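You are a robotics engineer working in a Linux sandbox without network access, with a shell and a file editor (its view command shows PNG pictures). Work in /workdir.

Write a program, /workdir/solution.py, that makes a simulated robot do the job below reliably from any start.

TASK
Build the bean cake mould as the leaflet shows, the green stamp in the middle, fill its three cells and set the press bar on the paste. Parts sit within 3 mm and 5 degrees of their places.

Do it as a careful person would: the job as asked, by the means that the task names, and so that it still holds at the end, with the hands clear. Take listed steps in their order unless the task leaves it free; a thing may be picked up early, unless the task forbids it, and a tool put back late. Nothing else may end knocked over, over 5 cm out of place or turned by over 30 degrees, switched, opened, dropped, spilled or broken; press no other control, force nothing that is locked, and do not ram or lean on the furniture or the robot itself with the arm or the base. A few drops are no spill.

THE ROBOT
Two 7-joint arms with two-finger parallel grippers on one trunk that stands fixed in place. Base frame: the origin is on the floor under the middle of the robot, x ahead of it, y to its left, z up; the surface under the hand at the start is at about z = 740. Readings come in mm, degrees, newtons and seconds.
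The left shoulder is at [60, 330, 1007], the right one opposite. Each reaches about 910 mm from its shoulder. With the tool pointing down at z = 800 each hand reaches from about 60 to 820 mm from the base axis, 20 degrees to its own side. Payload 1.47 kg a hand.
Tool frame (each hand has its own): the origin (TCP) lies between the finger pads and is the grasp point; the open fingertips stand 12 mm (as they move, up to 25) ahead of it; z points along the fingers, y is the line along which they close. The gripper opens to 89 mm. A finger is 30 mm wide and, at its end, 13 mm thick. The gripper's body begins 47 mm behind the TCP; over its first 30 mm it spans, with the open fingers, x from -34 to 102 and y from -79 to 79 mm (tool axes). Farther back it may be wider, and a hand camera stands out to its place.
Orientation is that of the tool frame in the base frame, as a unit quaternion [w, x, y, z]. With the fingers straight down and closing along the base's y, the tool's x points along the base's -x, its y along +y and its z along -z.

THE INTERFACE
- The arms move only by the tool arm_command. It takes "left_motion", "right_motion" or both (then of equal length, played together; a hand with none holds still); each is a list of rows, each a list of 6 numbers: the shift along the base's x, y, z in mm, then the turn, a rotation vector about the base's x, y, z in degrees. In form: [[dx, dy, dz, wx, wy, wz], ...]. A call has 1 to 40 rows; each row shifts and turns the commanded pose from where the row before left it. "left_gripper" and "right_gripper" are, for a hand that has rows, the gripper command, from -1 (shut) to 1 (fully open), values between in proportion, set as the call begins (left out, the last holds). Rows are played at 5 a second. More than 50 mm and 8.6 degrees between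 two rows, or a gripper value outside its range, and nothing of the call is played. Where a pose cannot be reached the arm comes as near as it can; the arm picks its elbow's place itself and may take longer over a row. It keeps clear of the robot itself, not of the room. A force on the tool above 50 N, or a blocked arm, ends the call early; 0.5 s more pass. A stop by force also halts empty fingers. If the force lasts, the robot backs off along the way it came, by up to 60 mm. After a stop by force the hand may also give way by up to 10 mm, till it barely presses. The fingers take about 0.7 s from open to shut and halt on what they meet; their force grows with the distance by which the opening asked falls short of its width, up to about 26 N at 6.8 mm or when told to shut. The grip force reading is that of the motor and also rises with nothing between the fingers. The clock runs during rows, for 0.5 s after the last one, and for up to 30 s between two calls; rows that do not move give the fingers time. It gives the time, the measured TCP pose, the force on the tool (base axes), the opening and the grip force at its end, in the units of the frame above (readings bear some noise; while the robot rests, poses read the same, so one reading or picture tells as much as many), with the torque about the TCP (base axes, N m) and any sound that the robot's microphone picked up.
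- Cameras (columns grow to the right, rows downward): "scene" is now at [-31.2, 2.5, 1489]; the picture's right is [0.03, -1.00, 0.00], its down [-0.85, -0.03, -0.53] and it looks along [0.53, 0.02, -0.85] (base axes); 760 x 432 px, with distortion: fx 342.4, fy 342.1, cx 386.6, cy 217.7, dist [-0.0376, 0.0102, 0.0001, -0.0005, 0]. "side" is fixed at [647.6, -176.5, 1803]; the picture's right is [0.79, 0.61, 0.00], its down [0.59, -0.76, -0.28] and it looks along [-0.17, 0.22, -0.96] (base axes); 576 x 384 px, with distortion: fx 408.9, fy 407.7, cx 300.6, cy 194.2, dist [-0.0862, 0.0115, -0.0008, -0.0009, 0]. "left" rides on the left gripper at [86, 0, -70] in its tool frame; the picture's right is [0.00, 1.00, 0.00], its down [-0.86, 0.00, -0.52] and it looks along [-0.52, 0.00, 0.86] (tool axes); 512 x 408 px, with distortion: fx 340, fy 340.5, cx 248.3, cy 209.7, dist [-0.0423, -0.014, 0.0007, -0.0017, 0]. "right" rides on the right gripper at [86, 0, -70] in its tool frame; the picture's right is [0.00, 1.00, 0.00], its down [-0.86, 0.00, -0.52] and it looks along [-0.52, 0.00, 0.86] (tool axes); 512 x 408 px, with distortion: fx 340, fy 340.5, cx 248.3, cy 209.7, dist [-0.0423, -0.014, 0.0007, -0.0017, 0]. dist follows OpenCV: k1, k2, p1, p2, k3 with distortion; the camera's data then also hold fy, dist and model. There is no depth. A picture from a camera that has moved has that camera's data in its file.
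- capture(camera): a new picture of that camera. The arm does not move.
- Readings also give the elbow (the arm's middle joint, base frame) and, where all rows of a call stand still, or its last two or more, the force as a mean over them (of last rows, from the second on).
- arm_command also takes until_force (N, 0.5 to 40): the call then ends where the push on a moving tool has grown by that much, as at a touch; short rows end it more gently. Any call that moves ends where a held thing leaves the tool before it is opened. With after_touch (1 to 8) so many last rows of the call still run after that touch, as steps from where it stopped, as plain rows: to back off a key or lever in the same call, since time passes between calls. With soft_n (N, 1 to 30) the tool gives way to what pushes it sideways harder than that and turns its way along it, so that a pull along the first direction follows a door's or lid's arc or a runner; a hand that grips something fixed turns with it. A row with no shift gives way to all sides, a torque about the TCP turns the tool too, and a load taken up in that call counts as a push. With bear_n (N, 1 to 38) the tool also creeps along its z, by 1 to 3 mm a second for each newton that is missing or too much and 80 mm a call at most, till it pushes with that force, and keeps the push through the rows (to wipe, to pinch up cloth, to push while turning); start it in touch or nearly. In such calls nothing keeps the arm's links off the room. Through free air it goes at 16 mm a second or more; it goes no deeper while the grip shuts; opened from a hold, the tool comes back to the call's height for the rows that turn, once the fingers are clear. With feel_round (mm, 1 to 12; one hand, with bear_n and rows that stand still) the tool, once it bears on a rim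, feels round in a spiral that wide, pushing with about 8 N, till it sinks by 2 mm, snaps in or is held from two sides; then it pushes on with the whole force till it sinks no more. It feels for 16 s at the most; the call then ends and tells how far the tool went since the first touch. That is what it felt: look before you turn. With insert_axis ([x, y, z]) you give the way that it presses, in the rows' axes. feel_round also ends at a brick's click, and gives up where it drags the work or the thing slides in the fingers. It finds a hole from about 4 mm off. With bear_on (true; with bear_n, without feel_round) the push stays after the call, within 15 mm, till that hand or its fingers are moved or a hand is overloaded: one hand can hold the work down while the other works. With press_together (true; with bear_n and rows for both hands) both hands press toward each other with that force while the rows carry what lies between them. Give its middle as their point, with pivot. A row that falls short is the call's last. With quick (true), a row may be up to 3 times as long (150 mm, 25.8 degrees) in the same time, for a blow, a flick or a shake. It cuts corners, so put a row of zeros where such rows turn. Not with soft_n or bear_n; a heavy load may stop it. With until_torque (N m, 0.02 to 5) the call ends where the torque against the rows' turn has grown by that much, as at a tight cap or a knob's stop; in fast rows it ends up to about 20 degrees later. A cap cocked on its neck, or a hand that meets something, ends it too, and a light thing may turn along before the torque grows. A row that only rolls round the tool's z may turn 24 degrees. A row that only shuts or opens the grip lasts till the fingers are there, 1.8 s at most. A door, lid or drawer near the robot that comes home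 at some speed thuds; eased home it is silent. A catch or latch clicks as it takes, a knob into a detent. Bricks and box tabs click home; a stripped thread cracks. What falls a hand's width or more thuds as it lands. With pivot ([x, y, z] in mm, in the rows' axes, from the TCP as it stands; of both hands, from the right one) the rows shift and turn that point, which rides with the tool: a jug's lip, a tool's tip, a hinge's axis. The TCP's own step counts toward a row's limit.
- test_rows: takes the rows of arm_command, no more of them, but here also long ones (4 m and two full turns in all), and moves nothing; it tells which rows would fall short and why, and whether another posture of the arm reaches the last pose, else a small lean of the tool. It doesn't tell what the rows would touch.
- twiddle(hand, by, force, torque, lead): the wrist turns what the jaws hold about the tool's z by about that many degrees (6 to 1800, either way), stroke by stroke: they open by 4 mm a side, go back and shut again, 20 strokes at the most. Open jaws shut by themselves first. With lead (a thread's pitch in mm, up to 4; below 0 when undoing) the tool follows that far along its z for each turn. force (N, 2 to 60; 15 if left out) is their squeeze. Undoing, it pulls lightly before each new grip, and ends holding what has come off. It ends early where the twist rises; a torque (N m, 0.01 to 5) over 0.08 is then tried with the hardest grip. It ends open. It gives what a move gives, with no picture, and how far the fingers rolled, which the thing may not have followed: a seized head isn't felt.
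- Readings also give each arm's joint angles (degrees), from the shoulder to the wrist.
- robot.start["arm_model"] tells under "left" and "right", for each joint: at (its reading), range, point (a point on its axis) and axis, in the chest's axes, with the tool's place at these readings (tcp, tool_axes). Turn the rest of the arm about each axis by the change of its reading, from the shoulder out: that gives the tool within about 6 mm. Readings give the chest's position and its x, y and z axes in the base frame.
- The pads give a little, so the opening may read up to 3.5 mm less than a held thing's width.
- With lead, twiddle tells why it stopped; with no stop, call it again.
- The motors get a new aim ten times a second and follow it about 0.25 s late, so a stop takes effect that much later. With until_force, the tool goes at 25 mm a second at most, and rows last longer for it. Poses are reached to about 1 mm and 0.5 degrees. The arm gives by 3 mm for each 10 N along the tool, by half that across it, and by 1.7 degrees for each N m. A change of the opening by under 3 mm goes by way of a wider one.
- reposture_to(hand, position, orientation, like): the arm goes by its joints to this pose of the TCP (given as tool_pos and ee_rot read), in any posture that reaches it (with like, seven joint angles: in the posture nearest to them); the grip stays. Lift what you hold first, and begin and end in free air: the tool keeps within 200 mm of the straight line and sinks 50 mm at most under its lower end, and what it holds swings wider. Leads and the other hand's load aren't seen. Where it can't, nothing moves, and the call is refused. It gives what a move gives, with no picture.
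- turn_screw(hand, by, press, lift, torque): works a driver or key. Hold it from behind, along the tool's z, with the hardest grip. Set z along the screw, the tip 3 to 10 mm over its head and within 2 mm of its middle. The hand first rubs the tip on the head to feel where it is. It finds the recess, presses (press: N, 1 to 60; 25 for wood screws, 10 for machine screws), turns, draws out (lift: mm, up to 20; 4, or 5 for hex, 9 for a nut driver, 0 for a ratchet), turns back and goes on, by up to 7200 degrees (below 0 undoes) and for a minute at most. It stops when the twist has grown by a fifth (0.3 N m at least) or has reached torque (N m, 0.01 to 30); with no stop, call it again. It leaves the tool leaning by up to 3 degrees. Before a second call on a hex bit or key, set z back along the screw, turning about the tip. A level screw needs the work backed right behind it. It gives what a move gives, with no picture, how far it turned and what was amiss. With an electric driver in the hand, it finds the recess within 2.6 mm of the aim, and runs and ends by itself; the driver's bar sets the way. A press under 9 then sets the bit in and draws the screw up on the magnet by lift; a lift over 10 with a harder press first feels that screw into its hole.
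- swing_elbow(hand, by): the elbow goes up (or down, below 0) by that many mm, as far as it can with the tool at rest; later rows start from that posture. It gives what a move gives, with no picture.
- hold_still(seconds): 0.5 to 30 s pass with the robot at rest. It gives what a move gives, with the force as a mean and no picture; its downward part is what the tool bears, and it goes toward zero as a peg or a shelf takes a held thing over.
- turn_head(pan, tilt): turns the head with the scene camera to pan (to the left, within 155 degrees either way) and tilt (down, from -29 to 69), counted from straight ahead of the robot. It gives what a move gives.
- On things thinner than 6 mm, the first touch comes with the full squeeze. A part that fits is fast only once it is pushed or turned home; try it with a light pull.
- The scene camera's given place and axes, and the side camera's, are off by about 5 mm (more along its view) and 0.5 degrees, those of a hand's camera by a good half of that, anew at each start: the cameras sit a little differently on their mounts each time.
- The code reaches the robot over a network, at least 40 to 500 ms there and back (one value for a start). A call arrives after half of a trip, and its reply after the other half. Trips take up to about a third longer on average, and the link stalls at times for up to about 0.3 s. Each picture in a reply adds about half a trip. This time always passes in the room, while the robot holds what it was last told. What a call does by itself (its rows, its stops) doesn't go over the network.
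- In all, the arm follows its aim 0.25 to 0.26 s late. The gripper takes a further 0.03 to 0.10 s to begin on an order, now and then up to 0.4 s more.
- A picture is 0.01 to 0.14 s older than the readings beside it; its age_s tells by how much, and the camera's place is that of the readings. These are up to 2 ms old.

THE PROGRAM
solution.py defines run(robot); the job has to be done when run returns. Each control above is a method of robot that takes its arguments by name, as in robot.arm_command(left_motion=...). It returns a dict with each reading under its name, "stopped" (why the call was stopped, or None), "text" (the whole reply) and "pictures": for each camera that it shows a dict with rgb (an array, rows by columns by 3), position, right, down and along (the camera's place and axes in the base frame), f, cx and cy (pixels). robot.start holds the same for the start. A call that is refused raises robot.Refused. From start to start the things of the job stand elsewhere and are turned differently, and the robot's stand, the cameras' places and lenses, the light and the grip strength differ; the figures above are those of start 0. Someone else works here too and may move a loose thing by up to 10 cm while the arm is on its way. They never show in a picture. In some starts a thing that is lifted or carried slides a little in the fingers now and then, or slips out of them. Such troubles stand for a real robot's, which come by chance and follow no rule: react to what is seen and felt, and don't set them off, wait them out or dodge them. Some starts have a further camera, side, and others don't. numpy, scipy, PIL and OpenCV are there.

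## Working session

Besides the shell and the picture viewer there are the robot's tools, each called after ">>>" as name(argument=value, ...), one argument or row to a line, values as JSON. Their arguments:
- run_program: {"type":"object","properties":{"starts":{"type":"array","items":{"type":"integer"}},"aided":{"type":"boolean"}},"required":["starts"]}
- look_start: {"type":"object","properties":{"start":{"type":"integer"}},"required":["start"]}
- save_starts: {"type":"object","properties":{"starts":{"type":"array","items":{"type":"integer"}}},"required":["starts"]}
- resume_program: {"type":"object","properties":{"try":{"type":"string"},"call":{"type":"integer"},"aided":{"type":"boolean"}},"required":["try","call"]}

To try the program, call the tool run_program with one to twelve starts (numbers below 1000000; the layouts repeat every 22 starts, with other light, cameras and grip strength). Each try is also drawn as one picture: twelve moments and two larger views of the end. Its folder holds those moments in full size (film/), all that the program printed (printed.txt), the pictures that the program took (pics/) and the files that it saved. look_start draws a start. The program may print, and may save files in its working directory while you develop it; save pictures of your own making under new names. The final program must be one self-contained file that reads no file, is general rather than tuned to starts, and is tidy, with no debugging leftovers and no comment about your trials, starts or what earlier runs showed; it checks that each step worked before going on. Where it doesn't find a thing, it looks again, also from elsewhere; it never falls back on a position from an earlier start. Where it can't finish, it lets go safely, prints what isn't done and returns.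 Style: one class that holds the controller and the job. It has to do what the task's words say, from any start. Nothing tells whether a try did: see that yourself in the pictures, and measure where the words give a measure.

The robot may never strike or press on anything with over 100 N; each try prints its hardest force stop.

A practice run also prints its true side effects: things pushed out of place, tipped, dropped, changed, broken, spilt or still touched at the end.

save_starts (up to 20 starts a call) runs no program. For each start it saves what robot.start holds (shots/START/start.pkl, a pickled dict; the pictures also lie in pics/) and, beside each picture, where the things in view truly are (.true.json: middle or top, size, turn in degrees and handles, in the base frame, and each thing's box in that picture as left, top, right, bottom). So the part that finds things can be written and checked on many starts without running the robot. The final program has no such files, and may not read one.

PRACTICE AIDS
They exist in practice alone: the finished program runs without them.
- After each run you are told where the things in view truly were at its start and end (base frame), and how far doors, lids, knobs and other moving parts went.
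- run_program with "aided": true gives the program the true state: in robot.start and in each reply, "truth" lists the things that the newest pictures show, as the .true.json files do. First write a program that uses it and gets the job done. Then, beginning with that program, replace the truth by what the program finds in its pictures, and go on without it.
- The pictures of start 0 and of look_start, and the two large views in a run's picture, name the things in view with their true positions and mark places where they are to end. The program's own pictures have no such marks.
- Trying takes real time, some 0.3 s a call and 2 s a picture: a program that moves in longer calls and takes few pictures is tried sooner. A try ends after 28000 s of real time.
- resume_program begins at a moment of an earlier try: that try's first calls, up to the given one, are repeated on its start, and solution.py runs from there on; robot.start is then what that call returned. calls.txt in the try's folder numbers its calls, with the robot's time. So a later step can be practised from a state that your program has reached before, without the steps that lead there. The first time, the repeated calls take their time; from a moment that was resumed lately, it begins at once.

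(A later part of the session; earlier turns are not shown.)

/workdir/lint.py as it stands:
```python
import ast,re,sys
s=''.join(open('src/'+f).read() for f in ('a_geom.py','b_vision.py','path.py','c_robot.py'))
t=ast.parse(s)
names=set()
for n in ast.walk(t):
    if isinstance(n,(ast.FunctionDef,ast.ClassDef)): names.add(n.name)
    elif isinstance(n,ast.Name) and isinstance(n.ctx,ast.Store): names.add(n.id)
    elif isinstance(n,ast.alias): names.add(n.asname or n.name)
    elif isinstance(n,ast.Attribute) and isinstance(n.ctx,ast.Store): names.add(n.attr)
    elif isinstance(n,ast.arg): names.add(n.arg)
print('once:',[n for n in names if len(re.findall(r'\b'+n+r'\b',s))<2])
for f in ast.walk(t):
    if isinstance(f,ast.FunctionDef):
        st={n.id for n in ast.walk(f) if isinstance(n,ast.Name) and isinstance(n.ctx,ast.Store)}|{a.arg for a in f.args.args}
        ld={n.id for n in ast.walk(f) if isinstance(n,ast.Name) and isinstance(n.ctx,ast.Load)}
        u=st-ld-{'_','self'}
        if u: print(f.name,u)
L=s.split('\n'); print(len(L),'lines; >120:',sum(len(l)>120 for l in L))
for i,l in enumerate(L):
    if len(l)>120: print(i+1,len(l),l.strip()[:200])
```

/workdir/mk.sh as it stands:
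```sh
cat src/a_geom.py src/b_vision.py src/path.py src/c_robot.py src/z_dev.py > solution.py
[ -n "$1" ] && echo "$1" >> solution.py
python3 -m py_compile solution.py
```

```bash
cd /workdir && cat src/c_robot.py | head -560
```

```text
# ---------------------------------------------------------------- the controller and the job

CAMERA = shift(86.2, 0, -69.2) @ spin(y=-31.1) @ spin(z=90)
TRAVEL_Z = TABLE_Z + 210
MEETING_Z = TABLE_Z + 240
HOVER = 60.0
LOW_THINGS = 40.0
CARRY_GAP = 20
STAND_OFF = 150.0
ROOM = 4.0
GIVE = (0.2, 0.2, 0.3)  # mm that the arm yields for each newton
LEANING = {"slat": (0, 0, 0, 3, 0, 0)}  # further spread of a seated part: a slat can lean in its notches


class Unfinished(Exception):
    """The job cannot go on."""


class Setback(Exception):
    """A step did not work; the robot looks again and tries anew."""


def require(condition, reason):
    if not condition:
        raise Setback(reason)


def middle_of(part):
    return mapped(part.pose, SHAPES[part.kind].middle)


def feasible(jobs):
    return sorted((job for job in jobs if job.cost < np.inf), key=lambda job: job.cost)


class MouldBuilder:
    def __init__(self, robot):
        self.robot = robot
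        self.state = robot.start
        self.arms = robot.start["arm_model"]
        self.chest = shift(*robot.start["chest position"])
        self.aim = {hand: self.tool(hand) for hand in SIDE}
        self.mount = {camera: np.eye(4) for camera in ("left", "right", "scene")}
        self.white = {}
        self.parked = set()
        self.board = None
        self.leaflet = None
        self.loose = []
        self.homes = []
        self.last_seen = {}
        self.failed = []
        self.holder = None
        self.built = {}
        self.mould = SHAPES["board"]

    # ------------------------------------------------------------ moving

    def tool(self, hand):
        matrix = shift(*self.state[f"{hand}_tool_pos"])
        matrix[:3, :3] = Rotation.from_quat(np.roll(self.state[f"{hand}_ee_rot"], -1)).as_matrix()
        return matrix

    def opening(self, hand):
        return self.state[f"{hand}_opening"]

    def joints(self, hand):
        return np.array(self.state[f"{hand}_joint angles"])

    def posture(self, hand, target):
        return arm_posture(self.arms[hand], inv(self.chest) @ target)

    def play(self, hand, path, opening=None, **guards):
        """Run the tool through the poses, a row each; False if the robot stopped on the way."""
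        if opening is not None:
            guards[f"{hand}_gripper"] = float(np.clip(2 * opening / FULL_OPENING - 1, -1, 1))
        for first in range(0, len(path), 40):
            poses = [self.aim[hand]] + path[first:first + 40]
            self.state = self.robot.arm_command(**{f"{hand}_motion": rows_between(poses)}, **guards)
            self.aim[hand] = poses[-1]
            if self.state["stopped"] or "out of reach" in self.state["text"]:
                self.aim[hand] = nearest_on_path(poses, self.tool(hand))
                return False
        return True

    def move(self, hand, target, step=35.0, **options):
        return self.play(hand, straight_path(self.aim[hand], target, step), **options)

    def nudge(self, hand, x=0.0, y=0.0, z=0.0, **options):
        return self.move(hand, shift(x, y, z) @ self.aim[hand], **options)

    def set_opening(self, hand, opening):
        rows = 3 + int(abs(self.opening(hand) - opening) / 25)
        return self.play(hand, [self.aim[hand]] * rows, opening)

    def reposture(self, hand, target, splits=1, angles=None):
        """Go through free air to a pose, in the posture with the elbow high; a way that is refused is halved."""
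        angles = self.posture(hand, target) if angles is None else angles
        orientation = np.roll(Rotation.from_matrix(target[:3, :3]).as_quat(), 1)
        like = {} if angles is None else {"like": angles.tolist()}
        try:
            self.state = self.robot.reposture_to(hand=hand, position=target[:3, 3].tolist(),
                                                 orientation=orientation.tolist(), **like)
        except self.robot.Refused:
            if angles is None or not splits:
                return False
            middle = (angles + self.joints(hand)) / 2
            halfway = arm_forward(self.arms[hand], middle)[0]
            halfway[:3, 3] = (self.aim[hand] + target)[:3, 3] / 2
            return (self.reposture(hand, halfway, splits - 1, middle)
                    and self.reposture(hand, target, splits - 1, angles))
        arrived = norm(self.tool(hand)[:3, 3] - target[:3, 3]) < 3 and not self.state["stopped"]
        self.aim[hand] = target if arrived else self.tool(hand)
        return arrived

    def way_up(self, hand, start, height):
        """Poses from the start up to a height, as straight as the arm's reach allows."""
        inward = unit((self.chest[:3, 3] + (60, 330 * SIDE[hand], 0) - start[:3, 3]) * (1, 1, 0))
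        way = [start]
        while way[-1][2, 3] < height - 1:
            above = shift(z=min(30, height - way[-1][2, 3])) @ way[-1]
            choices = (shift(*distance * inward) @ above for distance in range(0, 80, 10))
            way.append(next((one for one in choices if self.posture(hand, one) is not None), above))
        return way

    def back_from_leaflet(self, tool):
        return tool if self.board is None else shift(min(0.0, self.board[0, 3] + 80 - tool[0, 3])) @ tool

    def travel(self, hand, target, opening=None):
        """Take the empty hand over everything on the table to a pose, the other hand out of its way."""
        if hand in self.parked:
            self.park("left" if hand == "right" else "right")
        self.parked.discard(hand)
        ways = [self.way_up(hand, end, TRAVEL_Z) for end in (self.aim[hand], target)]
        way_out, way_in = (way + [self.back_from_leaflet(way[-1])] for way in ways)
        way_in.reverse()
        if not (self.play(hand, path_through(way_out)) and self.reposture(hand, way_in[0])):
            return False
        return self.play(hand, path_through(way_in) or [target], opening)

    def park(self, hand):
        if hand not in self.parked:
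            self.travel(hand, tool_pose((300, 520 * SIDE[hand], TABLE_Z + 300), 90 * SIDE[hand]))
            self.parked.add(hand)

    # ------------------------------------------------------------ looking

    def look(self, camera):
        picture = self.robot.capture(camera=camera)["pictures"][camera]
        given = shift(*picture["position"])
        given[:3, :3] = Rotation.from_matrix(np.array([picture[k] for k in ("right", "down", "along")]).T).as_matrix()
        view = SimpleNamespace(rgb=picture["rgb"].astype(np.float32), given=given, pose=given @ self.mount[camera],
                               focal=np.array([picture["f"], picture.get("fy", picture["f"])]),
                               centre=np.array([picture["cx"], picture["cy"]]),
                               distortion=[float(k) for k in picture.get("dist", (0, 0, 0, 0))[:4]],
                               tool=given @ inv(CAMERA), hand=[])
        if camera in SIDE:
            view.hand = [(view.tool, finger_boxes(self.opening(camera)), 1.0)]
        white = white_of(view.rgb)
        self.white[camera] = white if white is not None else self.white.get(camera, np.full(3, 180.0))
        distance = (given[2, 3] - TABLE_Z - 15) / max(0.5, -given[2, 2])
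        view.maps = colour_maps(view.rgb, self.white[camera], view.focal[0] / max(distance, 100))
        return view

    def look_from(self, hand, point, distance, heading, lean=0.0):
        """A picture of a point, in a list, from the first of some like poses that the arm reaches."""
        for (nearer, more_lean), turn in product(((1.0, 0), (0.92, 10), (0.85, 20), (0.8, 30)), (0, 25)):
            turned = tool_pose(point, heading + turn * SIDE[hand], lean + more_lean)
            target = turned @ CAMERA @ shift(z=-distance * nearer) @ inv(CAMERA)
            target[:3, 3] -= turned[:3, :3] @ CAMERA[:3, 3]
            clear = self.clearance(hand_shape(FULL_OPENING), target) > 25 and target[2, 3] > TABLE_Z + POST_TOP + 35
            if clear and self.posture(hand, target) is not None and self.travel(hand, target, FULL_OPENING):
                return [self.look(hand)]
        return []

    def things(self, but=None):
        """Shape and pose of all that is known to stand on the table."""
        things = [(self.mould, self.board), (LEAFLET, self.leaflet)]
        things += [(SHAPES[part.kind], part.pose) for part in self.loose if part is not but]
        return [(shape, where) for shape, where in things if where is not None]

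    def solids(self, but=None):
        return [(where, shape.boxes, -20.0 if shape is LEAFLET else 0.5) for shape, where in self.things(but)]

    def clearance(self, shape, where, but=None):
        return min([mapped(where, shape.points)[:, 2].min() - TABLE_Z + 3]
                   + [gap_between(shape, where, *thing) for thing in self.things(but)])

    def find_board(self):
        shape = SHAPES["board"]
        for pan, tilt in ((None, None), (0, 58), (25, 50), (-25, 50)):
            if pan is not None:
                self.state = self.robot.turn_head(pan=pan, tilt=tilt)
            view = self.look("scene")
            fields = colour_fields([view], "wood")
            poses = table_poses([view], fields, shape, box((200, 850), 450, (TABLE_Z, TABLE_Z)), 10)
            for self.board in best_poses([view], fields, shape, poses, 1, 50, 0.6):
                return view
        raise Unfinished("the board was not found")

    def calibrate(self, hand):
        """Find how the hand's camera sits and where the board is, from four views of it that agree."""
        def unpack(values):
            return pose(values[:3], values[3:6]), self.board @ pose(values[6:9], values[9:])

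        def misfit(values):
            mount, board = unpack(values)
            errors = [twist_of(inv(board) @ given @ mount @ local) / np.repeat([0.4, 0.15], 3) for given, local in seen]
            return np.r_[np.ravel(errors), values[:6] / (2, 2, 4, 0.4, 0.4, 0.4), values[8:11] / (0.5, 0.1, 0.1)]

        seen = []
        outlooks = [(280, -5, 0), (290, 90, -15), (290, -100, 10), (270, 20, 10), (300, 180, -20)]
        for distance, heading, lean in 4 * outlooks:
            middle = self.board[:3, 3] + (0, 0, BOARD_TOP)
            for view in self.look_from(hand, middle, distance, SIDE[hand] * heading, lean):
                where, support = self.fit_board([view], (10, 10, 10, 2, 2, 3), (21, 105))
                if support > 0.7:
                    seen = seen[-3:] + [(view.given, inv(view.pose) @ where)]
                    self.board = shift(*where[:2, 3], TABLE_Z) @ spin(z=yaw_of(where))
            if len(seen) == 4:
                fit = least_squares(misfit, np.zeros(12), loss="soft_l1")
                if np.abs(fit.fun).max() < 4:
                    self.mount[hand], self.board = unpack(fit.x)
                    return
        raise Unfinished(f"the {hand} camera did not find the board")

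    def fit_board(self, views, spread, spans, solids=()):
        """The board's pose and support, searched ever wider round its last place."""
        where, support = None, 0.0
        for span in spans:
            guess = self.board
            if span > 30:
                poses = grid_poses(guess, guess, steps(span, 7), steps(span, 7), 0, 0, 0, steps(30, 3))
                guess, = best_poses(views, colour_fields(views, "wood"), self.mould, poses, 1, 50, -1)
            where, support = fit_near(views, self.mould, guess, solids, min(span, 21), 4, spread)
            if support > 0.6:
                break
        return where, support

    def missing(self, kind):
        open_seats = [seat for index, seat in enumerate(SEATS) if seat.kind == kind and index not in self.built]
        return len(open_seats) + (kind == "tray") - sum(part.kind == kind for part in self.loose)

    def note(self, kind, where):
        self.loose.append(SimpleNamespace(kind=kind, pose=where))

    def forget(self, part):
        self.loose = [other for other in self.loose if other is not part]

    def collect(self, views, zone):
        """Note the parts not yet known that stand upright in a zone of the table."""
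        for kind in ("press bar", "rail", "slat", "tray", "paste", "red stamp", "green stamp", "black stamp"):
            if views and self.missing(kind) > 0:
                for where in find_parts(views, kind, zone, self.solids(), self.missing(kind)):
                    self.note(kind, where)

    def zone(self, x, y):
        return box(x, y, 0) + (*self.board[:2, 3], TABLE_Z)

    def survey(self):
        """Find the board, the leaflet and the parts that lie round them."""
        for hand in SIDE:
            self.park(hand)
        behind, beside = [self.find_board()], []
        for hand, side in SIDE.items():
            self.calibrate(hand)
            middle = self.board[:3, 3] + (0, 0, 15)
            behind += self.look_from(hand, middle + (170, 0, 0), 380, -10 * side)
            self.leaflet = find_leaflet(behind, self.board)
            beside += self.look_from(hand, middle + (20, 310 * side, 0), 420, 15 * side, -12)
            beside += self.look_from(hand, middle + (190, 290 * side, 0), 400, 35 * side)
        self.collect(behind[1:] + beside, self.zone((-200, 380), 560))

    def look_round(self, point):
        """Pictures of a place from three sides; the board is measured anew if it is near."""
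        hand, views = "left" if point[1] > 0 else "right", []
        for distance, heading, lean in ((300, 0, 0), (300, 90, -10), (300, -90, 0), (280, 45, 10), (280, 135, -25)):
            if len(views) < 3:
                views += self.look_from(hand, (*point[:2], TABLE_Z + 30), distance, heading * SIDE[hand], lean)
        if views and norm((point - self.board[:3, 3])[:2]) < 200:
            where, support = self.fit_board(views, (5, 5, 0.3, 0.05, 0.05, 3), (7, 105))
            self.board = where if support > 0.5 else self.board
        return views

    def seek(self, kind, last, views):
        """Note a part that lies in any way round a pose; a doubtful find is looked at from above itself."""
        shape = SHAPES[kind]
        for look_closer in (True, False):
            last = find_fallen(views, shape, last, self.things()) if views else None
            if last is None:
                return
            if confirmed(views, shape, last, self.solids()):
                return self.note(kind, last)
            if look_closer:
                views = self.look_round(mapped(last, shape.middle))

    def look_again(self, point):
        """Check the loose parts round a place; seek those that have fallen over or are no longer where they were."""
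        views = self.look_round(point)
        near = [part for part in self.loose if norm((part.pose[:3, 3] - point)[:2]) < 120]
        lost = [part for part in near if views and (tilt_of(part.pose) > 5 or not self.refind(part, views, 4))]
        for part in lost:
            self.forget(part)
        for part in lost:
            self.last_seen[part.kind] = part.pose[:3, 3]
            self.seek(part.kind, part.pose, views)

    def search(self, kind):
        """Look for a missing part round its last place, then all over the table; yields after each place."""
        places = [self.board[:3, 3] + (x, y, 0) for x, y in product((0, 200), (300, -300, 0, 480, -480))]
        if kind in self.last_seen:
            places[:0] = [self.last_seen[kind] + (x, y, 0) for x, y in ((130, 0), (0, 140), (0, -140), (-100, 0))]
        for x, y, _ in places:
            views = self.look_round(np.array([x, y, TABLE_Z]))
            self.collect(views, box(170, 170, 0) + (x, y, TABLE_Z))
            if self.missing(kind) > 0:
                self.seek(kind, shift(x, y, TABLE_Z), views)
            yield False

    # ------------------------------------------------------------ planning

    def failures(self, part):
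        """The tool's poses in the trips that have failed from where a part lies."""
        return [tool for place, tool in self.failed if norm(place - middle_of(part)) < 15]

    def effort(self, part, hand, grip, target=None):
        """The cost of taking a part, or of setting it at a target, and the wrist's roll there.

        The cost is infinite without reach or room.
        """
        cost = 0.0
        if target is None:
            tool, shape, rise = part.pose @ grip.take, hand_shape(grip.opening), HOVER
            poses = [tool @ shift(z=-back) for back in (0, 15, 35, HOVER)]
            poses += [shift(z=40) @ poses[0], shift(z=40) @ poses[-1]]
            cost += grip.cost + max(0.0, -SIDE[hand] * part.pose[1, 3]) / 5
            for old in self.failures(part):
                cost += 15 * abs(tool[:3, 1] @ old[:3, 1]) * (tool[:3, 2] @ old[:3, 2]) ** 8
        else:
            tool, shape, rise = target @ grip.hold, hand_shape(grip.release), 85
            poses = [shift(z=up) @ tool for up in (0, 15, 35, HOVER)]
        angles = self.posture(hand, tool) if tool[2, 2] < -0.45 else None
        if angles is None or self.posture(hand, shift(z=rise) @ tool) is None:
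            return np.inf, 0.0
        room = ROOM
        for one in poses:
            room = min(room, self.clearance(shape, one, part))
            if room < 0.5:
                return np.inf, 0.0
        return cost + abs(angles[2]) / 5 + max(0, 55 - angles[3]) / 3 + 5 * (ROOM - room), angles[6]

    def plan(self, part, seat, best):
        """The handiest way to take a part and seat it, if it is better than the best so far."""
        for grip, hand in product(sorted(GRIPS[part.kind], key=lambda one: one.cost), SIDE):
            if grip.cost + max(0.0, -SIDE[hand] * part.pose[1, 3]) / 5 < best.cost:
                taking, roll = self.effort(part, hand, grip)
                for place in seat.places if taking < best.cost else ():
                    setting, end_roll = self.effort(part, hand, grip, self.board @ place)
                    cost = taking + setting + abs(roll - end_roll) / 20
                    if cost < best.cost:
                        best = make_job(part, hand, grip, cost, place, seat.sink)
        return best

    def plan_rescue(self, part, seat):
        """For a part that cannot be seated as it lies: to set it down upright, or to pass it to the other hand."""
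        takes = feasible(make_job(part, hand, grip, self.effort(part, hand, grip)[0])
                         for grip, hand in product(ANY_GRIPS[part.kind], SIDE))
        for job in takes:
            if job.grip.hold[2, 2] < -0.8 and self.free_place(job) is not None:
                return job
        seats = feasible(make_job(part, hand, grip, grip.cost + self.effort(part, hand, grip, self.board @ place)[0],
                                  place, seat.sink)
                         for grip, hand, place in product(GRIPS[part.kind], SIDE, seat.places)
                         if takes and not grip.cant)
        for helper, job in sorted(product(takes, seats), key=lambda pair: pair[0].cost + pair[1].cost):
            job.meeting = self.meeting(helper, job) if helper.hand != job.hand else None
            if job.meeting is not None:
                job.helper = helper
                return job
        return None

    def plan_drag(self, part):
        """For a part that is hard to grip as it lies: to draw it to more open ground beside the board."""
        def drawback(move):
            end = middle_of(part) + move
            gaps = [min(gap_between(shape, shift(*share * move) @ part.pose, *thing) for thing in self.things(part))
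                    for share in np.linspace(0, 1, 9)]
            tried = sum(norm(place - end) < 30 for place, _ in self.failed)
            return norm(end - handy) / 5 - min(gaps[-1], 30) + 20 * tried if min(gaps) > -2 else np.inf

        shape, hand = SHAPES[part.kind], "left" if part.pose[1, 3] > 0 else "right"
        handy = self.board[:3, 3] + (80, 250 * SIDE[hand], 0)
        moves = [length * spin(z=turn)[:3, 0] for length, turn in product((40, 80), range(0, 360, 20))]
        rated = sorted(zip(map(drawback, moves), moves), key=lambda one: one[0])
        presses = feasible(make_job(part, hand, grip, self.effort(part, hand, grip)[0])
                           for grip in press_grips(shape, part.pose))
        for move, job in product([move for cost, move in rated[:8] if cost < np.inf], presses):
            on_the_way = (shift(*share * move) @ part.pose for share in (1, 0.5))
            if all(self.effort(part, hand, job.grip, where)[0] < np.inf for where in on_the_way):
                job.drag = move
                return job
        return None

    def meeting(self, helper, job):
        """A pose over the board at which the part can pass from the helper's hand to the other, or None."""
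        first, second = (hand_shape(one.grip.opening) for one in (helper, job))
        for back, other_back in ((0, 0), (20, 0), (0, 20), (45, 0), (0, 45)):
            if gap_between(first, helper.grip.hold @ shift(z=-back), second, job.grip.hold @ shift(z=-other_back)) < 4:
                return None
        across = unit(helper.grip.hold[:3, 2] - job.grip.hold[:3, 2])
        facing_pose = np.eye(4)
        facing_pose[:3, :3] = Rotation.align_vectors([(0, -SIDE[helper.hand], 0)], [across])[0].as_matrix()
        best, least = None, np.inf
        for turn in range(0, 360, 20):
            where = shift(*self.board[:2, 3], MEETING_Z) @ spin(y=turn) @ facing_pose
            postures = [self.posture(one.hand, where @ one.grip.hold @ shift(z=-back))
                        for one in (helper, job) for back in (0, STAND_OFF)]
            if all(angles is not None for angles in postures):
                strain = np.abs(np.array(postures)[:, [2, 4, 6]] * (2, 1, 1)).max()
                if strain < least and min(self.clearance(first, where @ one.grip.hold) for one in (helper, job)) > 20:
                    best, least = where, strain
        return best

    def free_place(self, job):
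        """A pose for the held part, upright, at a free place of the table where a part stood before; or None."""
        part = job.part
        homes = sorted(self.homes[::-1], key=lambda home: home.kind != part.kind)
        for home, turn in product(homes, (0, 180, 90, 270, 45, 225, 135, 315)):
            target = shift(*home.pose[:2, 3], TABLE_Z) @ spin(z=yaw_of(home.pose) + turn)
            if (self.clearance(SHAPES[part.kind], shift(z=10) @ target, part) > 10
                    and self.effort(part, job.hand, job.grip, target)[0] < 20):
                return target
        return None

    # ------------------------------------------------------------ taking a part

    def refind(self, part, views, span):
        """Measure a loose part anew; False if it is no longer near its place."""
        where, support = fit_near(views, SHAPES[part.kind], part.pose, self.solids(part), span, 6)
        found = support > (0.52 if len(views) == 1 else 0.62)
        part.pose = where if found else part.pose
        return found

    def take(self, job):
        """Grip a loose part where it lies."""
        part = job.part
        above = part.pose @ job.grip.take @ shift(z=-HOVER)
        require(self.travel(job.hand, above, job.grip.opening), "the hand did not get there")
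        self.grasp(job)
        if tilt_of(part.pose) < 2 and part.pose[2, 3] < TABLE_Z + 2.5:
            self.homes.append(SimpleNamespace(kind=part.kind, pose=part.pose))
        job.origin = part.pose
        self.forget(part)

    def grasp(self, job):
        """Bring the open fingers round the part, looking again on the way, and close them."""
        hand, part, grip = job.hand, job.part, job.grip
        for back, span in ((25, 8), (0, 3), (0, 3), (0, 3)):
            require(job.helper or self.refind(part, [self.look(hand)], span), "it is no longer there")
            target = part.pose @ grip.take @ shift(z=-back)
            if (np.abs(twist_of(inv(target) @ self.tool(hand))) < (1.5, 1, 1.2, 1.5, 2, 1)).all():
                break
            miss = (self.aim[hand] - self.tool(hand))[:3, 3]
            if not self.move(hand, shift(*miss / 2) @ target, until_force=5):
                require(back == 0 and norm((self.tool(hand) - target)[:3, 3]) < 2.2, "the hand met something")
                self.move(hand, self.tool(hand) @ shift(z=-1))
                break
        self.set_opening(hand, grip.width - (4.5 if part.kind == "paste" else 9))
        require(self.holds(job), "the fingers missed it")
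        if not grip.cant:
            job.held[[0, 2], 3] = (inv(self.tool(hand)) @ part.pose)[[0, 2], 3]
        self.holder = job

    def hand_over(self, job):
        """The helper takes the part as it lies and holds it out; the job's hand takes it by its upper side."""
        helper, hand = job.helper, job.hand
        self.take(helper)
        self.carry(helper, job.meeting)
        self.measure_held(helper)
        self.move(helper.hand, job.meeting @ inv(helper.held), 15)
        self.measure_held(helper)
        job.part.pose, job.origin = self.tool(helper.hand) @ helper.held, None
        self.parked.discard(hand)
        tool = job.part.pose @ job.grip.take
        require(self.reposture(hand, tool @ shift(z=-STAND_OFF), splits=2)
                and self.move(hand, tool @ shift(z=-HOVER), opening=job.grip.opening), "the hand did not get there")
        self.measure_held(helper)
        job.part.pose = self.tool(helper.hand) @ helper.held
        self.grasp(job)
        self.withdraw(helper, STAND_OFF)
        self.park(helper.hand)

    def drag(self, job):
        """Press lightly on a part with the shut fingers and draw it along."""
        hand, part = job.hand, job.part
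        touch = part.pose @ job.grip.take
        require(self.travel(hand, touch @ shift(z=-HOVER), 0), "the hand did not get there")
        require(self.move(hand, shift(z=10) @ touch, until_force=4), "the hand met something")
        require(not self.nudge(hand, z=-30, step=3, until_force=2), "it is no longer there")
        self.nudge(hand, *job.drag, step=5, bear_n=3, insert_axis=[0, 0, -1])
        self.aim[hand] = self.tool(hand)
        self.failed.append((middle_of(part), touch))
        part.pose = shift(*(self.aim[hand] - touch)[:2, 3]) @ part.pose
        self.nudge(hand, z=HOVER, step=15)

    def withdraw(self, job, distance):
        self.set_opening(job.hand, max(job.grip.opening, self.opening(job.hand)))
        self.move(job.hand, self.aim[job.hand] @ shift(z=-distance), 15)

    def holds(self, job):
        return -3.8 < self.opening(job.hand) - job.grip.width < 3

    def route(self, hand, points, heights, stations, wait=0.0):
        """Poses along the stations (tool poses), as low as the points that ride with the tool allow.

        After waiting for a share of the way, the tool turns as it would if the joints went straight to their goal.
        """
        arm, now, goal = self.arms[hand], self.joints(hand), self.posture(hand, stations[-1])
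        places = np.array([one[:3, 3] for one in stations])
        lengths = np.cumsum([0] + [norm(span) + 1e-6 for span in np.diff(places, axis=0)])
        count = int(max(lengths[-1] / 15, 0 if goal is None else np.abs(goal - now).max() / 6 / (1 - wait))) + 2
        turn, poses = turn_of(inv(stations[0]) @ stations[-1]), []
        for share in np.linspace(0, 1, count):
            turned = max(0.0, (share - wait) / (1 - wait))
            by_joints = goal is not None and 0 < turned < 1
            one = arm_forward(arm, now + turned * (goal - now))[0] if by_joints else stations[0] @ spin(*turned * turn)
            one[:3, 3] = [np.interp(share * lengths[-1], lengths, column) for column in places.T]
            riding = mapped(one, points)
            one[2, 3] += max(0.0, np.max(np.maximum(heights(riding), TABLE_Z + LOW_THINGS) + CARRY_GAP - riding[:, 2]))
            poses.append(one)
        needed = np.array([one[2, 3] for one in poses])
        for index, one in enumerate(poses):
            one[2, 3] = np.max(needed - 14 * np.abs(np.arange(count) - index))
        return poses

    def carry(self, job, target):
        """Lift the held part, take it by the lowest route over the other things and stop above a target pose."""
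        def risk(poses):
            return sum((one[2, 3] - TABLE_Z) ** 2 + 50000 * (self.posture(hand, one) is None) for one in poses)

        hand, start, end = job.hand, self.aim[job.hand], target @ inv(job.held)
        points = np.r_[mapped(job.held, SHAPES[job.part.kind].points), hand_shape(job.grip.release).points]
        heights = height_map(self.things(), self.board[:3, 3], CARRY_GAP)
        lifted = self.way_up(hand, start, self.route(hand, points, heights, [start, start])[0][2, 3])
        behind_post = self.board @ shift(np.sign((inv(self.board) @ start)[0, 3]) * POST_X, -85, start[2, 3] - TABLE_Z)
        back = self.back_from_leaflet(lifted[-1])
        detours = ([], [back], [shift(y=70 * np.sign(start[1, 3] - self.board[1, 3])) @ back], [behind_post])
        route = min((self.route(hand, points, heights, [lifted[-1], *detour, end], wait)
                     for detour, wait in product(detours, (0.0, 0.35))), key=risk)
        require(self.play(hand, path_through(lifted + route[:1], 15)) and self.holds(job), "it was not lifted")
        rows = rows_between(route[::-(len(route) // 40 + 1)][::-1])
        if "short" in self.robot.test_rows(**{f"{hand}_motion": rows})["text"]:
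            level = max(TABLE_Z + POST_TOP + 120, *(one[2, 3] + 50 for one in route))
            if self.play(hand, path_through(self.way_up(hand, self.aim[hand], level), 15)):
                if self.reposture(hand, shift(z=level - route[-1][2, 3]) @ route[-1]):
                    route = route[-1:]
        arrived = self.play(hand, path_through([self.aim[hand]] + route, 25))
        require(arrived and self.holds(job), "it was not carried over")
```

```bash
cd /workdir && sed -n 560,820p src/c_robot.py; cat src/z_dev.py
```

```text
    def put_down(self, job):
        """Take the held part to a free place, upright, or else back to where it was."""
        require(self.holds(job), "it slipped out")
        target = self.free_place(job)
        target = job.origin if target is None else target
        if target is not None:
            self.carry(job, target)
            self.measure_held(job)
            self.move(job.hand, shift(z=10) @ target @ inv(job.held), 15, until_force=4)

    def lower(self, job):
        """Lower the held part until it rests on something."""
        lowest = mapped(self.tool(job.hand) @ job.held, SHAPES[job.part.kind].points)[:, 2].min()
        if self.holds(job):
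            self.nudge(job.hand, z=TABLE_Z - 4 - lowest, step=3, until_force=4)

    # ------------------------------------------------------------ seating a part

    def measure_held(self, job):
        """Find how the part sits in the hand; gives the picture."""
        require(self.holds(job), "it slipped out")
        view, shape = self.look(job.hand), SHAPES[job.part.kind]
        spread, guess = (3, 0.5, 3, 0.1, 3, 0.3), view.tool @ job.held
        mould = [(self.board, self.mould.boxes, -0.5)]
        fits = [fit_edges([view], shape, guess, view.tool, spread, mould, reaches)
                for reaches in ((1.0, 0.8, 0.5, 0.5), (2.5, 1.5, 0.8, 0.5, 0.5))]
        if likeliest(fits, guess)[1] < 0.85:
            slides = grid_poses(guess, view.tool, steps(8, 4), 0, (0, 4, 8), 0, steps(8, 8), 0)
            fits += [fit_edges([view], shape, slid, view.tool, spread, mould, (2.5, 1.5, 0.8, 0.5)) for slid in slides]
        where, support = likeliest(fits, guess)
        if support > 0.7:
            job.held = inv(view.tool) @ where
        return view

    def measure(self, job):
        """Find in one picture how the part sits in the hand and where the board is."""
        view = self.measure_held(job)
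        require(self.follow_board(view, SHAPES[job.part.kind], view.tool @ job.held), "the board is not where it was")

    def follow_board(self, view, shape, where):
        """Measure the board in a picture that also shows a part; False if it is not found."""
        part, spread = [(where, shape.boxes, 1.0)], (1, 1, 0.3, 0.05, 0.05, 0.3)
        board, support = fit_edges([view], self.mould, self.board, self.board, spread, part, (3, 1.5, 0.8, 0.5, 0.5))
        if support < 0.5:
            board, support = self.fit_board([view], (5, 5, 0.3, 0.05, 0.05, 3), (7, 21, 105), part)
        if support >= 0.5:
            self.board = board
        return support >= 0.5

    def seat_error(self, job):
        return twist_of(inv(self.board @ job.seat) @ self.tool(job.hand) @ job.held)

    def bring(self, job, height, step=15):
        """Move the held part to a height over its seat, allowing for how the arm misses its aim."""
        hand = job.hand
        target = shift(*job.miss[:2]) @ self.board @ job.seat @ shift(z=height) @ inv(job.held)
        if self.move(hand, target, step, until_force=6):
            job.miss += 0.6 * ((self.aim[hand] - self.tool(hand))[:3, 3] - job.miss)
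        require(self.holds(job), "it slipped out")

    def insert(self, job):
        """Lower the held part into its seat under a force guard, feeling round where it meets the rim."""
        hand, paste = job.hand, job.part.kind == "paste"
        job.miss = (self.aim[hand] - self.tool(hand))[:3, 3]
        self.measure(job)
        self.bring(job, job.sink + 15)
        self.measure(job)
        for _ in range(4):
            self.bring(job, job.sink + 3)
            self.measure(job)
            self.bring(job, job.sink + 1)
            self.bring(job, -3, step=3)
            self.measure(job)
            if self.seat_error(job)[2] > 1.5 and not paste:
                self.feel_in(hand)
                self.measure(job)
            if self.seat_error(job)[2] < 2.2:
                return self.centre(job) if paste else None
        raise Setback("it does not go in")

    def feel_in(self, hand):
        """Feel for the seat, then give way to the load that is left, so that nothing springs on letting go."""
        self.play(hand, [self.aim[hand]] * 5, bear_n=6, feel_round=3, insert_axis=[0, 0, -1])
        self.nudge(hand, *np.multiply(self.state[f"{hand}_wrist_force"], GIVE))
        self.aim[hand] = self.tool(hand)

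    def centre(self, job):
        """Set a block down again until it lies in the middle of its wide cell."""
        for _ in range(5):
            if norm(self.seat_error(job)[:2]) < 1.0:
                break
            self.nudge(job.hand, z=self.tool(job.hand)[2, 3] - self.aim[job.hand][2, 3] + 2)
            self.bring(job, 2)
            self.bring(job, -1, step=2)

    def release(self, job):
        job.part.pose = self.tool(job.hand) @ job.held
        self.loose.append(job.part)
        self.holder = None
        self.set_opening(job.hand, job.grip.release)
        self.nudge(job.hand, z=HOVER, step=15)

    def check_seat(self, job):
        """Measure the part that was let go, at the height that the arm felt."""
        shape, view = SHAPES[job.part.kind], self.look(job.hand)
        require(self.follow_board(view, shape, job.part.pose), "the board is not where it was")
        seat = self.board @ job.seat
        slips = (0, -3, 3) if job.part.kind == "paste" else 0
        guesses = grid_poses(seat, seat, slips, slips, 0, 0, 0, 0)
        spread = np.maximum((2, 2, 0.1, 0.1, 0.1, 2), LEANING.get(job.part.kind, 0))
        where, support = best_fit([view], shape, guesses, spread, self.solids(job.part), (2.5, 1.5, 0.8, 0.5))
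        require(support > 0.52, "it is not seen in its seat")
        job.part.pose = where

    def seated(self, seat, where, slack=0.0):
        """The pose on the board of a part that sits in a seat; None if it does not."""
        for place in seat.places:
            error = twist_of(inv(self.board @ place) @ where)
            if norm(error[:2]) < seat.play + slack and abs(error[2]) < 2 + slack and norm(error[3:]) < 3 + slack:
                return place @ shift(*error[:2]) @ spin(z=error[5])
        return None

    def record(self, index, place):
        """Note a seat as built, with its part's pose on the board, or as open."""
        self.built = {i: at for i, at in {**self.built, index: place}.items() if at is not None}
        self.mould = joined_shape(SHAPES["board"], [(SHAPES[SEATS[i].kind], at) for i, at in self.built.items()])

    def accept(self, index):
        """Whether a seat is built; it counts as built once a part is seen to sit in it."""
        for part in self.loose:
            place = self.seated(SEATS[index], part.pose) if part.kind == SEATS[index].kind else None
            if place is not None:
                self.forget(part)
                self.record(index, place)
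        return index in self.built

    def inspect(self, index, views):
        """Count a seat as open again if its part has plainly left it."""
        seat, place = SEATS[index], self.built[index]
        self.record(index, None)
        spread = np.maximum(RESTING, LEANING.get(seat.kind, 0))
        where, support = fit_near(views, SHAPES[seat.kind], self.board @ place, self.solids(), 4, 6, spread)
        if support < 0.35:
            self.seek(seat.kind, self.board @ place, views)
        elif support > 0.7 and self.seated(seat, where, slack=0.6) is None:
            self.note(seat.kind, where)
        else:
            self.record(index, place)

    # ------------------------------------------------------------ the job

    def on_board(self, part):
        points = mapped(inv(self.board) @ part.pose, SHAPES[part.kind].points)
        return box_distance(np.array([box(150, 80, 200)]), points) < 0

    def choose(self, seat):
        """The next trip for a seat. A part on the board comes first; one that no hand can take is sought anew."""
        for searched_everywhere in chain([False], self.search(seat.kind), [True]):
            if self.missing(seat.kind) > 0 and not searched_everywhere:
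                continue
            parts = sorted((part for part in self.loose if part.kind == seat.kind), key=lambda part: part.pose[0, 3])
            parts, job = [part for part in parts if self.on_board(part)] or parts, make_job()
            for part in parts:
                job = self.plan(part, seat, job)
            if job.part:
                return job
            for part in parts:
                job = self.plan_rescue(part, seat) or self.plan_drag(part)
                if job:
                    return job
                self.forget(part)
        raise Unfinished(f"no {seat.kind} was found that a hand can take")

    def let_go(self):
        """Set down whatever a hand holds, at a free place if it can get there."""
        if self.holder:
            with suppress(Setback):
                self.put_down(self.holder)
            self.lower(self.holder)
            self.release(self.holder)

    def recover(self, job):
        """Free the hands after a setback and find out where the part is."""
        holder = self.holder
        for one in (job, job.helper):
            if one and one is not holder and one.hand not in self.parked:
                self.withdraw(one, STAND_OFF if holder else 35)
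                if holder:
                    self.park(one.hand)
        self.let_go()
        self.look_again(middle_of(job.part))

    def work(self, job):
        if job.seat is not None:
            (self.hand_over if job.helper else self.take)(job)
            self.carry(job, self.board @ job.seat)
            self.insert(job)
            self.release(job)
            return self.check_seat(job)
        if job.drag is not None:
            self.drag(job)
        else:
            self.take(job)
            self.put_down(job)
            self.lower(job)
            self.release(job)
        self.look_again(middle_of(job.part))

    def fill(self, index):
        """Work on a seat until it is built. A part that has twice defeated the hand is shifted first."""
        attempts = 0
        while not self.accept(index):
            attempts += 1
            if attempts > 14:
                raise Unfinished(f"the {SEATS[index].kind} could not be seated")
            job = self.choose(SEATS[index])
            if len(self.failures(job.part)) % 3 == 2:
                job = self.plan_drag(job.part) or job
            trip = middle_of(job.part), job.part.pose @ (job.helper or job).grip.take
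            try:
                self.work(job)
            except Setback as setback:
                print(f"The {job.part.kind} is tried again: {setback}.")
                self.failed.append(trip)
                self.recover(job)

    def build(self, layer):
        """Fill the seats of one step of the leaflet, then look the whole step over."""
        for _ in range(3):
            for index in layer:
                self.fill(index)
            views = self.look_round(self.board[:3, 3])
            for index in layer if views else ():
                self.inspect(index, views)
            if all(index in self.built for index in layer):
                return
        raise Unfinished("a part does not stay in its seat")

    def run(self):
        try:
            self.survey()
            for layer in LAYERS:
                self.build(layer)
        except (Unfinished, self.robot.Refused) as reason:
            open_seats = ", ".join(seat.kind for index, seat in enumerate(SEATS) if index not in self.built)
            print(f"Stopped because {reason}. Not seated: {open_seats}.")
            with suppress(self.robot.Refused):
                self.let_go()
        for hand in SIDE:
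            self.park(hand)


def run(robot):
    MouldBuilder(robot).run()


# ---- development hooks (not part of the final program)
import pickle, time, traceback, copy
np.set_printoptions(precision=1, suppress=True, linewidth=220)
LOG = open('log.txt', 'w')
BRIEF = open('brief.txt', 'w')
def log(*a):
    print(*a, file=LOG, flush=True)
def brief(*a, end='\n'):
    print(*a, file=BRIEF, flush=True, end=end)
def r(x, n=1):
    return ' '.join(f'{v:.{n}f}' for v in np.ravel(x))
CALLS = [0]
DROP, DROP_ROWS, DROP_TILT, DROP_RISE, SEED = {}, (4, 26), False, 0, 0
TRUTH = {}
class Spy:
    def __init__(self, robot):
        self._r = robot; self.start = robot.start; self.Refused = robot.Refused
    def __getattr__(self, name):
        f = getattr(self._r, name)
        def g(**k):
            CALLS[0] += 1
            try:
                out = f(**k)
            except self.Refused as e:
                log(f'  #{CALLS[0]} {name} REFUSED', str(e)[:150]); raise
            if name == 'test_rows':
                if 'short' in out['text']: log(f'  #{CALLS[0]} test_rows', out['text'][:200])
            elif name != 'capture':
                t = out['text']
                if out.get('stopped') and 'as much as was asked' not in t or 'out of reach' in t or 'sound' in t.lower() or 'heard' in t:
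                    log(f'  #{CALLS[0]} {name}:', ' | '.join(l for l in t.split('\n') if not l.startswith(('left_', 'right_', 'chest', 'head', 'time', 'left joints allow', 'right joints allow')))[:330])
            if out.get('truth') is not None: TRUTH['last'] = out['truth']
            return out
        return g
_fit = fit_edges
FITS = []
def fit_edges(views, shape, guess, *a, **k):
    out = _fit(views, shape, guess, *a, **k)
    FITS.append((shape, out[1]))
    return out
class Dev(MouldBuilder):
    nview = 0
    def look(self, camera):
        v = super().look(camera)
        c = copy.copy(v); c.maps = None; c.rgb = cv2.imencode('.png', v.rgb.astype(np.uint8))[1]; c.white = self.white[camera]
        c.camera = camera; c.call = CALLS[0]; c.board = self.board; c.built = dict(self.built); c.loose = [(p.kind, p.pose) for p in self.loose]
        c.leaflet = self.leaflet; c.truth = TRUTH.get('last'); c.caller = traceback.extract_stack()[-2].name
        j = getattr(self, 'job', None)
        j = self.holder or j
        c.job = j and dict(kind=j.part.kind, held=j.held.copy(), seat=j.seat, pose=j.part.pose, sink=j.sink, hold=j.grip.hold, take=j.grip.take)
        if c.caller == 'measure_held' and traceback.extract_stack()[-4].name == 'measure': c.caller = 'measure'
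        if c.caller == 'grasp': c.caller = 'take'
        c.aim = self.aim.get(camera); c.opening = self.opening(camera) if camera in SIDE else 0
        with open('views.pkl', 'ab') as f: pickle.dump(c, f)
        self.nview += 1; self.lastview = v; self.lastview_caller = c.caller
        return v
    def tag(self): return f'#{CALLS[0]} v{self.nview - 1}'
    def survey(self):
        super().survey()
        log('survey', self.tag(), 'board', r(twist_of(self.board)), 'missing', [k for k in GRIPS if self.missing(k)], 'leaflet', self.leaflet is not None and r(twist_of(self.leaflet), 0))
    def search(self, kind):
        for _ in super().search(kind):
            log(' SEARCH', self.tag(), kind, [r(twist_of(p.pose), 0) for p in self.loose if p.kind == kind]); yield
    def plan_rescue(self, part, seat):
        t = time.process_time(); job = super().plan_rescue(part, seat)
        log(' RESCUE', 'none' if job is None else 'handover' if job.helper else 'putdown', f'{time.process_time() - t:.0f}s')
        return job
    def drag(self, job):
        self.job = job; t = job.part.pose @ job.grip.take
        log(f'DRAG {job.part.kind} {self.tag()} at', r(middle_of(job.part), 0), 'by', r(job.drag[:2], 0), 'lean', r(180 - tilt_of(t), 0))
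        super().drag(job)
    def take(self, job):
        self.job = job; g = job.grip
        t = job.part.pose @ g.take
        log(f'TAKE {job.part.kind} {job.hand} {self.tag()} t={self.state["time_s"]:.0f} at', r(twist_of(job.part.pose)[[0, 1, 2, 5]], 0), 'cost', r(job.cost), 'tilt', r(180 - tilt_of(g.hold), 0), 'cant', g.cant, 'cam', r(yaw_of(t), 0), 'tool tilt', r(180 - tilt_of(t), 0))
        super().take(job)
        log('  took True', self.tag(), 'open', self.opening(job.hand), 'held', r(twist_of(job.held @ g.hold)))
        self.countdown = None
        n = len(self.built)
        if n not in self.dropped and self.rng.random() < DROP.get(job.part.kind.split()[-1], 0):
            self.countdown = int(self.rng.integers(*DROP_ROWS))
        self.dropped.add(n)
    countdown = None
    def play(self, hand, path, opening=None, **guards):
        if self.countdown is None or not self.holder or opening is not None: return super().play(hand, path, opening, **guards)
        if self.countdown >= len(path) and not guards:
            self.countdown -= len(path); return super().play(hand, path, opening, **guards)
        n, self.countdown = self.countdown, None
        if not guards: super().play(hand, path[:n])
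        if DROP_TILT:
            for k in range(8):
                t = shift(z=DROP_RISE) @ self.aim[hand] @ (spin(y=self.rng.uniform(40, 100) * self.rng.choice([-1, 1])) if self.holder.grip.width > 20 else spin(x=self.rng.uniform(15, 40) * self.rng.choice([-1, 1])))
                if self.posture(hand, t) is not None and self.clearance(hand_shape(60), t) > 10:
                    self.nudge(hand, z=DROP_RISE); self.move(hand, t); break
        w = self.holder.grip.width
        log('  DROP', r((self.tool(hand) @ self.holder.held)[2, 3] - 740, 0))
        self.set_opening(hand, w + 25); self.set_opening(hand, w - 9)
        return False
    def hand_over(self, job):
        super().hand_over(job); self.job = job
        log('  HANDED', self.tag(), job.hand, 'open', self.opening(job.hand), 'held', r(twist_of(job.held @ job.grip.hold)))
    def measure_held(self, job):
        FITS.clear(); v = super().measure_held(job)
        if traceback.extract_stack()[-2].name != 'measure': log('  inhand', self.tag(), r(twist_of(job.held @ job.grip.hold)), f'sup {max(f[1] for f in FITS):.2f}')
        return v
    def refind(self, part, views, span):
        before = part.pose; FITS.clear()
        ok = super().refind(part, views, span)
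        log('  refind' if len(views) == 1 else '  recheck', ok, r(twist_of(inv(before) @ part.pose)[[0, 1, 2, 5]]), 'sup', r(max([f[1] for f in FITS], default=0), 2))
        return ok
    def measure(self, job):
        FITS.clear(); b = self.board
        try: super().measure(job)
        finally:
          if FITS:
            sh = SHAPES[job.part.kind]
            log('  meas', self.tag(), 'off', r(twist_of(inv(self.board @ job.seat) @ self.lastview.tool @ job.held)), '| held', r(twist_of(job.held @ job.grip.hold)),
                f'sup {max(f[1] for f in FITS if f[0] is sh):.2f}x{sum(f[0] is sh for f in FITS)}', '| board', r(twist_of(inv(b) @ self.board)[[0, 1, 2, 5]]), f'{FITS[-1][1]:.2f}',
                '| land', r(twist_of(inv(self.aim[job.hand]) @ self.lastview.tool)[[0, 1, 2, 5]]), 'F', r(self.state[job.hand + '_wrist_force'], 0))
    def centre(self, job):
        n = CALLS[0]; super().centre(job); log('  centred', CALLS[0] - n, r(self.seat_error(job)))
    def accept(self, index):
        was = index in self.built
        ok = super().accept(index)
        seat = SEATS[index]
        if ok and not was: log('  SEATED', self.tag(), r((inv(seat.places[0]) @ self.built[index])[:2, 3]), 'sup', r(max([f[1] for f in FITS[-1:]], default=0), 2)); self.lastview_caller = ''
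        elif not ok and self.lastview_caller == 'check_seat' and self.job.seat is not None: log('  NOT SEATED', self.tag(), r(twist_of(inv(self.board @ self.job.seat) @ self.job.part.pose)))
        return ok
    def inspect(self, index, views):
        at = self.built[index]; seat = SEATS[index]; self.record(index, None)
        w, s = fit_near(views, SHAPES[seat.kind], self.board @ at, self.solids(), 4, 6, np.maximum(RESTING, LEANING.get(seat.kind, 0))); self.record(index, at)
        super().inspect(index, views)
        place = min(seat.places, key=lambda p: norm(turn_of(inv(p) @ at)))
        log('  inspect' if index in self.built else '  UNSEATED', self.tag(), index, len(views), f'sup {s:.2f}', r(twist_of(inv(self.board @ place) @ w)))
    def recover(self, job):
        import sys
        h = self.holder; self.countdown = None
        last = self.tool(h.hand) @ h.held if h else job.part.pose
        log(f'  SETBACK {sys.exc_info()[1]}', self.tag(), 'last', r(last[:3, 3] - (0, 0, 740), 0), 'board', r((inv(self.board) @ last)[:2, 3], 0))
        super().recover(job)
        self.found(job, last)
    def work(self, job):
        self.before = list(self.loose)
        super().work(job)
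        if job.seat is None: self.found(job, job.part.pose)
    def found(self, job, last):
        mine = [q for q in self.loose if q is job.part or (q.kind == job.part.kind and not any(q is o for o in self.before))]
        p = mine[0].pose if mine else None; T = ''
        if TRUTH.get('last'):
            key = {'green': 'ring', 'red': 'flower', 'black': 'lattice', 'press': 'press'}.get(job.part.kind.split()[0], job.part.kind)
            c = [t for t in TRUTH['last'] if key in t['name'] and 'tray' not in t['name'] and not any(norm(mapped(q.pose, SHAPES[q.kind].middle) - t['centre']) < 12 for q in self.loose if not any(q is m for m in mine))
                 and not any(norm(mapped(self.board @ w, SHAPES[SEATS[i].kind].middle) - t['centre']) < 6 for i, w in self.built.items() if SEATS[i].kind == job.part.kind)]
            if c:
                t = min(c, key=lambda t: norm(np.array(t['centre'])[:2] - last[:2, 3])); T = f"true {r(np.array(t['centre']) - (0, 0, 740), 0)} yaw {t['yaw']:.0f} tilt {t['tilt']}"
        log('  FOUND', self.tag(), 'none' if p is None else f"{r(mapped(p, SHAPES[job.part.kind].middle) - (0, 0, 740), 0)} yaw {yaw_of(p):.0f} tilt {tilt_of(p):.0f}", T)
    def run(self):
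        self.rng = np.random.default_rng(int(abs(sum(self.state['left_tool_pos'] + self.state['right_tool_pos']) * 10)) + SEED); self.dropped = set()
        try:
            super().run()
        except Exception:
            log('CRASH', traceback.format_exc()[-700:]); raise
        v = self.look('scene')
        if len(self.built) < len(SEATS): log('UNFINISHED')
print = lambda *a, _p=print, **k: _p(*a, **k) if k or 'again' not in str(a[0]) else None
def run(robot):
    Dev(Spy(robot)).run()
```

```bash
cd /workdir && cat err.py sm.py; sh mk.sh && python3 lint.py
```

```text
# err.py RUNGLOB : seat errors at the end, from the truth of the last picture
from dev import *
import os
def errors(T):
    b=[t for t in T if 'board' in t['name']][0]; B=pose((*b['centre'][:2],740),(0,0,b['yaw']+180)); out=[]
    for s in SEATS:
        c=[t for t in T if NAMES.get(t['name'])==s.kind]; at=(B@s.places[0])
        if not c: out.append((s.kind,np.nan,np.nan,np.nan)); continue
        t=min(c,key=lambda t:norm(np.array(t['centre'][:2])-at[:2,3])); per=360/len(s.places)
        z={'stamp':769,'rail':778,'slat':781,'paste':793,'bar':835}[s.kind.split()[-1]]
        out.append((s.kind,norm(np.array(t['centre'][:2])-at[:2,3]),t['centre'][2]-z,(t['yaw']-yaw_of(at)+per/2)%per-per/2))
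    return out
if __name__=='__main__':
  for d in sorted(glob.glob('runs/'+sys.argv[1])):
    E=errors(views_of(os.path.basename(d))[-1].truth); w=max(E,key=lambda e:np.nan_to_num(e[1]))
    print(d[5:],w[0],round(w[1],1),'z',np.nanmax([abs(e[2]) for e in E]),'yaw',np.nanmax([abs(e[3]) for e in E]).round(1),'unseen',[e[0] for e in E if np.isnan(e[1])])
# sm.py RUNGLOB : one line per try, plus the odd events
import sys,glob,re,numpy as np
for d in sorted(glob.glob('/workdir/runs/'+sys.argv[1])):
    L=open(d+'/log.txt').read().split('\n'); out=[]; cur=''
    for l in L:
        s=l.strip()
        if s.startswith('TAKE'):
            w=s.split(); k=w[1]; hand=[x for x in w if x in('left','right')][0]; v=[x for x in w if re.match(r'v\d',x)][0]
            m=re.search(r'tilt (\d+) cant (-?\d+)',s); cur=f'{k}{hand[0].upper()}{v}'+(f'/l{m[1]}' if m[1]!='0' else '')+(f'/c{m[2]}' if m[2]!='0' else '')+':'; out.append(cur); h0=None; n=0
        elif s.startswith('centred'): out.append('c'+s.split()[1]) if int(s.split()[1])>6 else 0
        elif 'left the tool' in s or s.endswith('heard: thud'): pass
        elif s.startswith('inhand'): out.append('ih!'+s[7:]) if float(s.split()[-1])<0.7 else 0
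        elif s.startswith('HANDED'): out.append('HANDED'); h0=np.array(s.split('held')[1].split(),float)
        elif s.startswith('SETBACK'): out.append('<'+re.sub(r' #\d+','',s[8:]).replace('it was ','').replace('it is ','')+'>')
        elif s.startswith('FOUND'):
            m=re.match(r'FOUND #\d+ (v\d+) (-?\d+ -?\d+ -?\d+) yaw (-?\d+) tilt (\d+) true (-?\d+ -?\d+ -?\d+) yaw (-?\d+) tilt (\d+)',s)
            if m:
                a,b=(np.array(m[i].split(),float) for i in (2,5)); e=np.linalg.norm((a-b)[:2]); dt=min(abs(int(m[4])-int(m[7])),abs(180-int(m[4])-int(m[7])) if 'paste' in cur else 999)
                out.append(f'[{m[1]} {m[5]} t{m[7]}]' if e<3.5 and dt<5 and abs(a-b)[2]<9 else '[BAD '+s[6:]+']')
            else: out.append('[BAD '+s[6:]+']')
        elif s.startswith('took False'): out.append('NOTAKE')
        elif s.startswith('took True'): h0=np.array(s.split('held')[1].split(),float)
        elif s.startswith('meas'):
            h=np.array(s.split('| held')[1].split('sup')[0].split(),float); n+=1
            if h0 is not None and (abs(h-h0)[[0,2,4]]>2.2).any(): out.append('SLIDE(%s %.0f,%.0f,%.0f)'%(s.split()[2],*(h-h0)[[0,2,4]]))
            h0=h
            sup=float(s.split('sup ')[1][:4]); bs=float(s.split('| land')[0].split()[-1])
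            if sup<0.7: out.append(f'sup{sup}@{s.split()[2]}')
            if bs<0.55: out.append(f'bsup{bs}@{s.split()[2]}')
        elif 'first touch' in s: out.append('feel!') if 'it sank' not in s else 0
        elif s.startswith('SEATED'): out.append(f'ok{n};' if n>5 else 'ok;')
        elif s.startswith(('inspect','meas','refind','recheck','searched','survey')) or not s:
            if s.startswith('survey') and ('missing []' not in s or 'False' in s): out.append(s[s.index('missing'):])
        else: out.append('<'+s[:170]+'>')
    t=' '.join(out)
    t=re.sub(r'(\w+)([LR])v\d+[/lc\-0-9]*: ok;',lambda m:m[1][0],t)
    print(d.split('/')[-1],t,'\n')
once: ['__init__']
1660 lines; >120: 0
```

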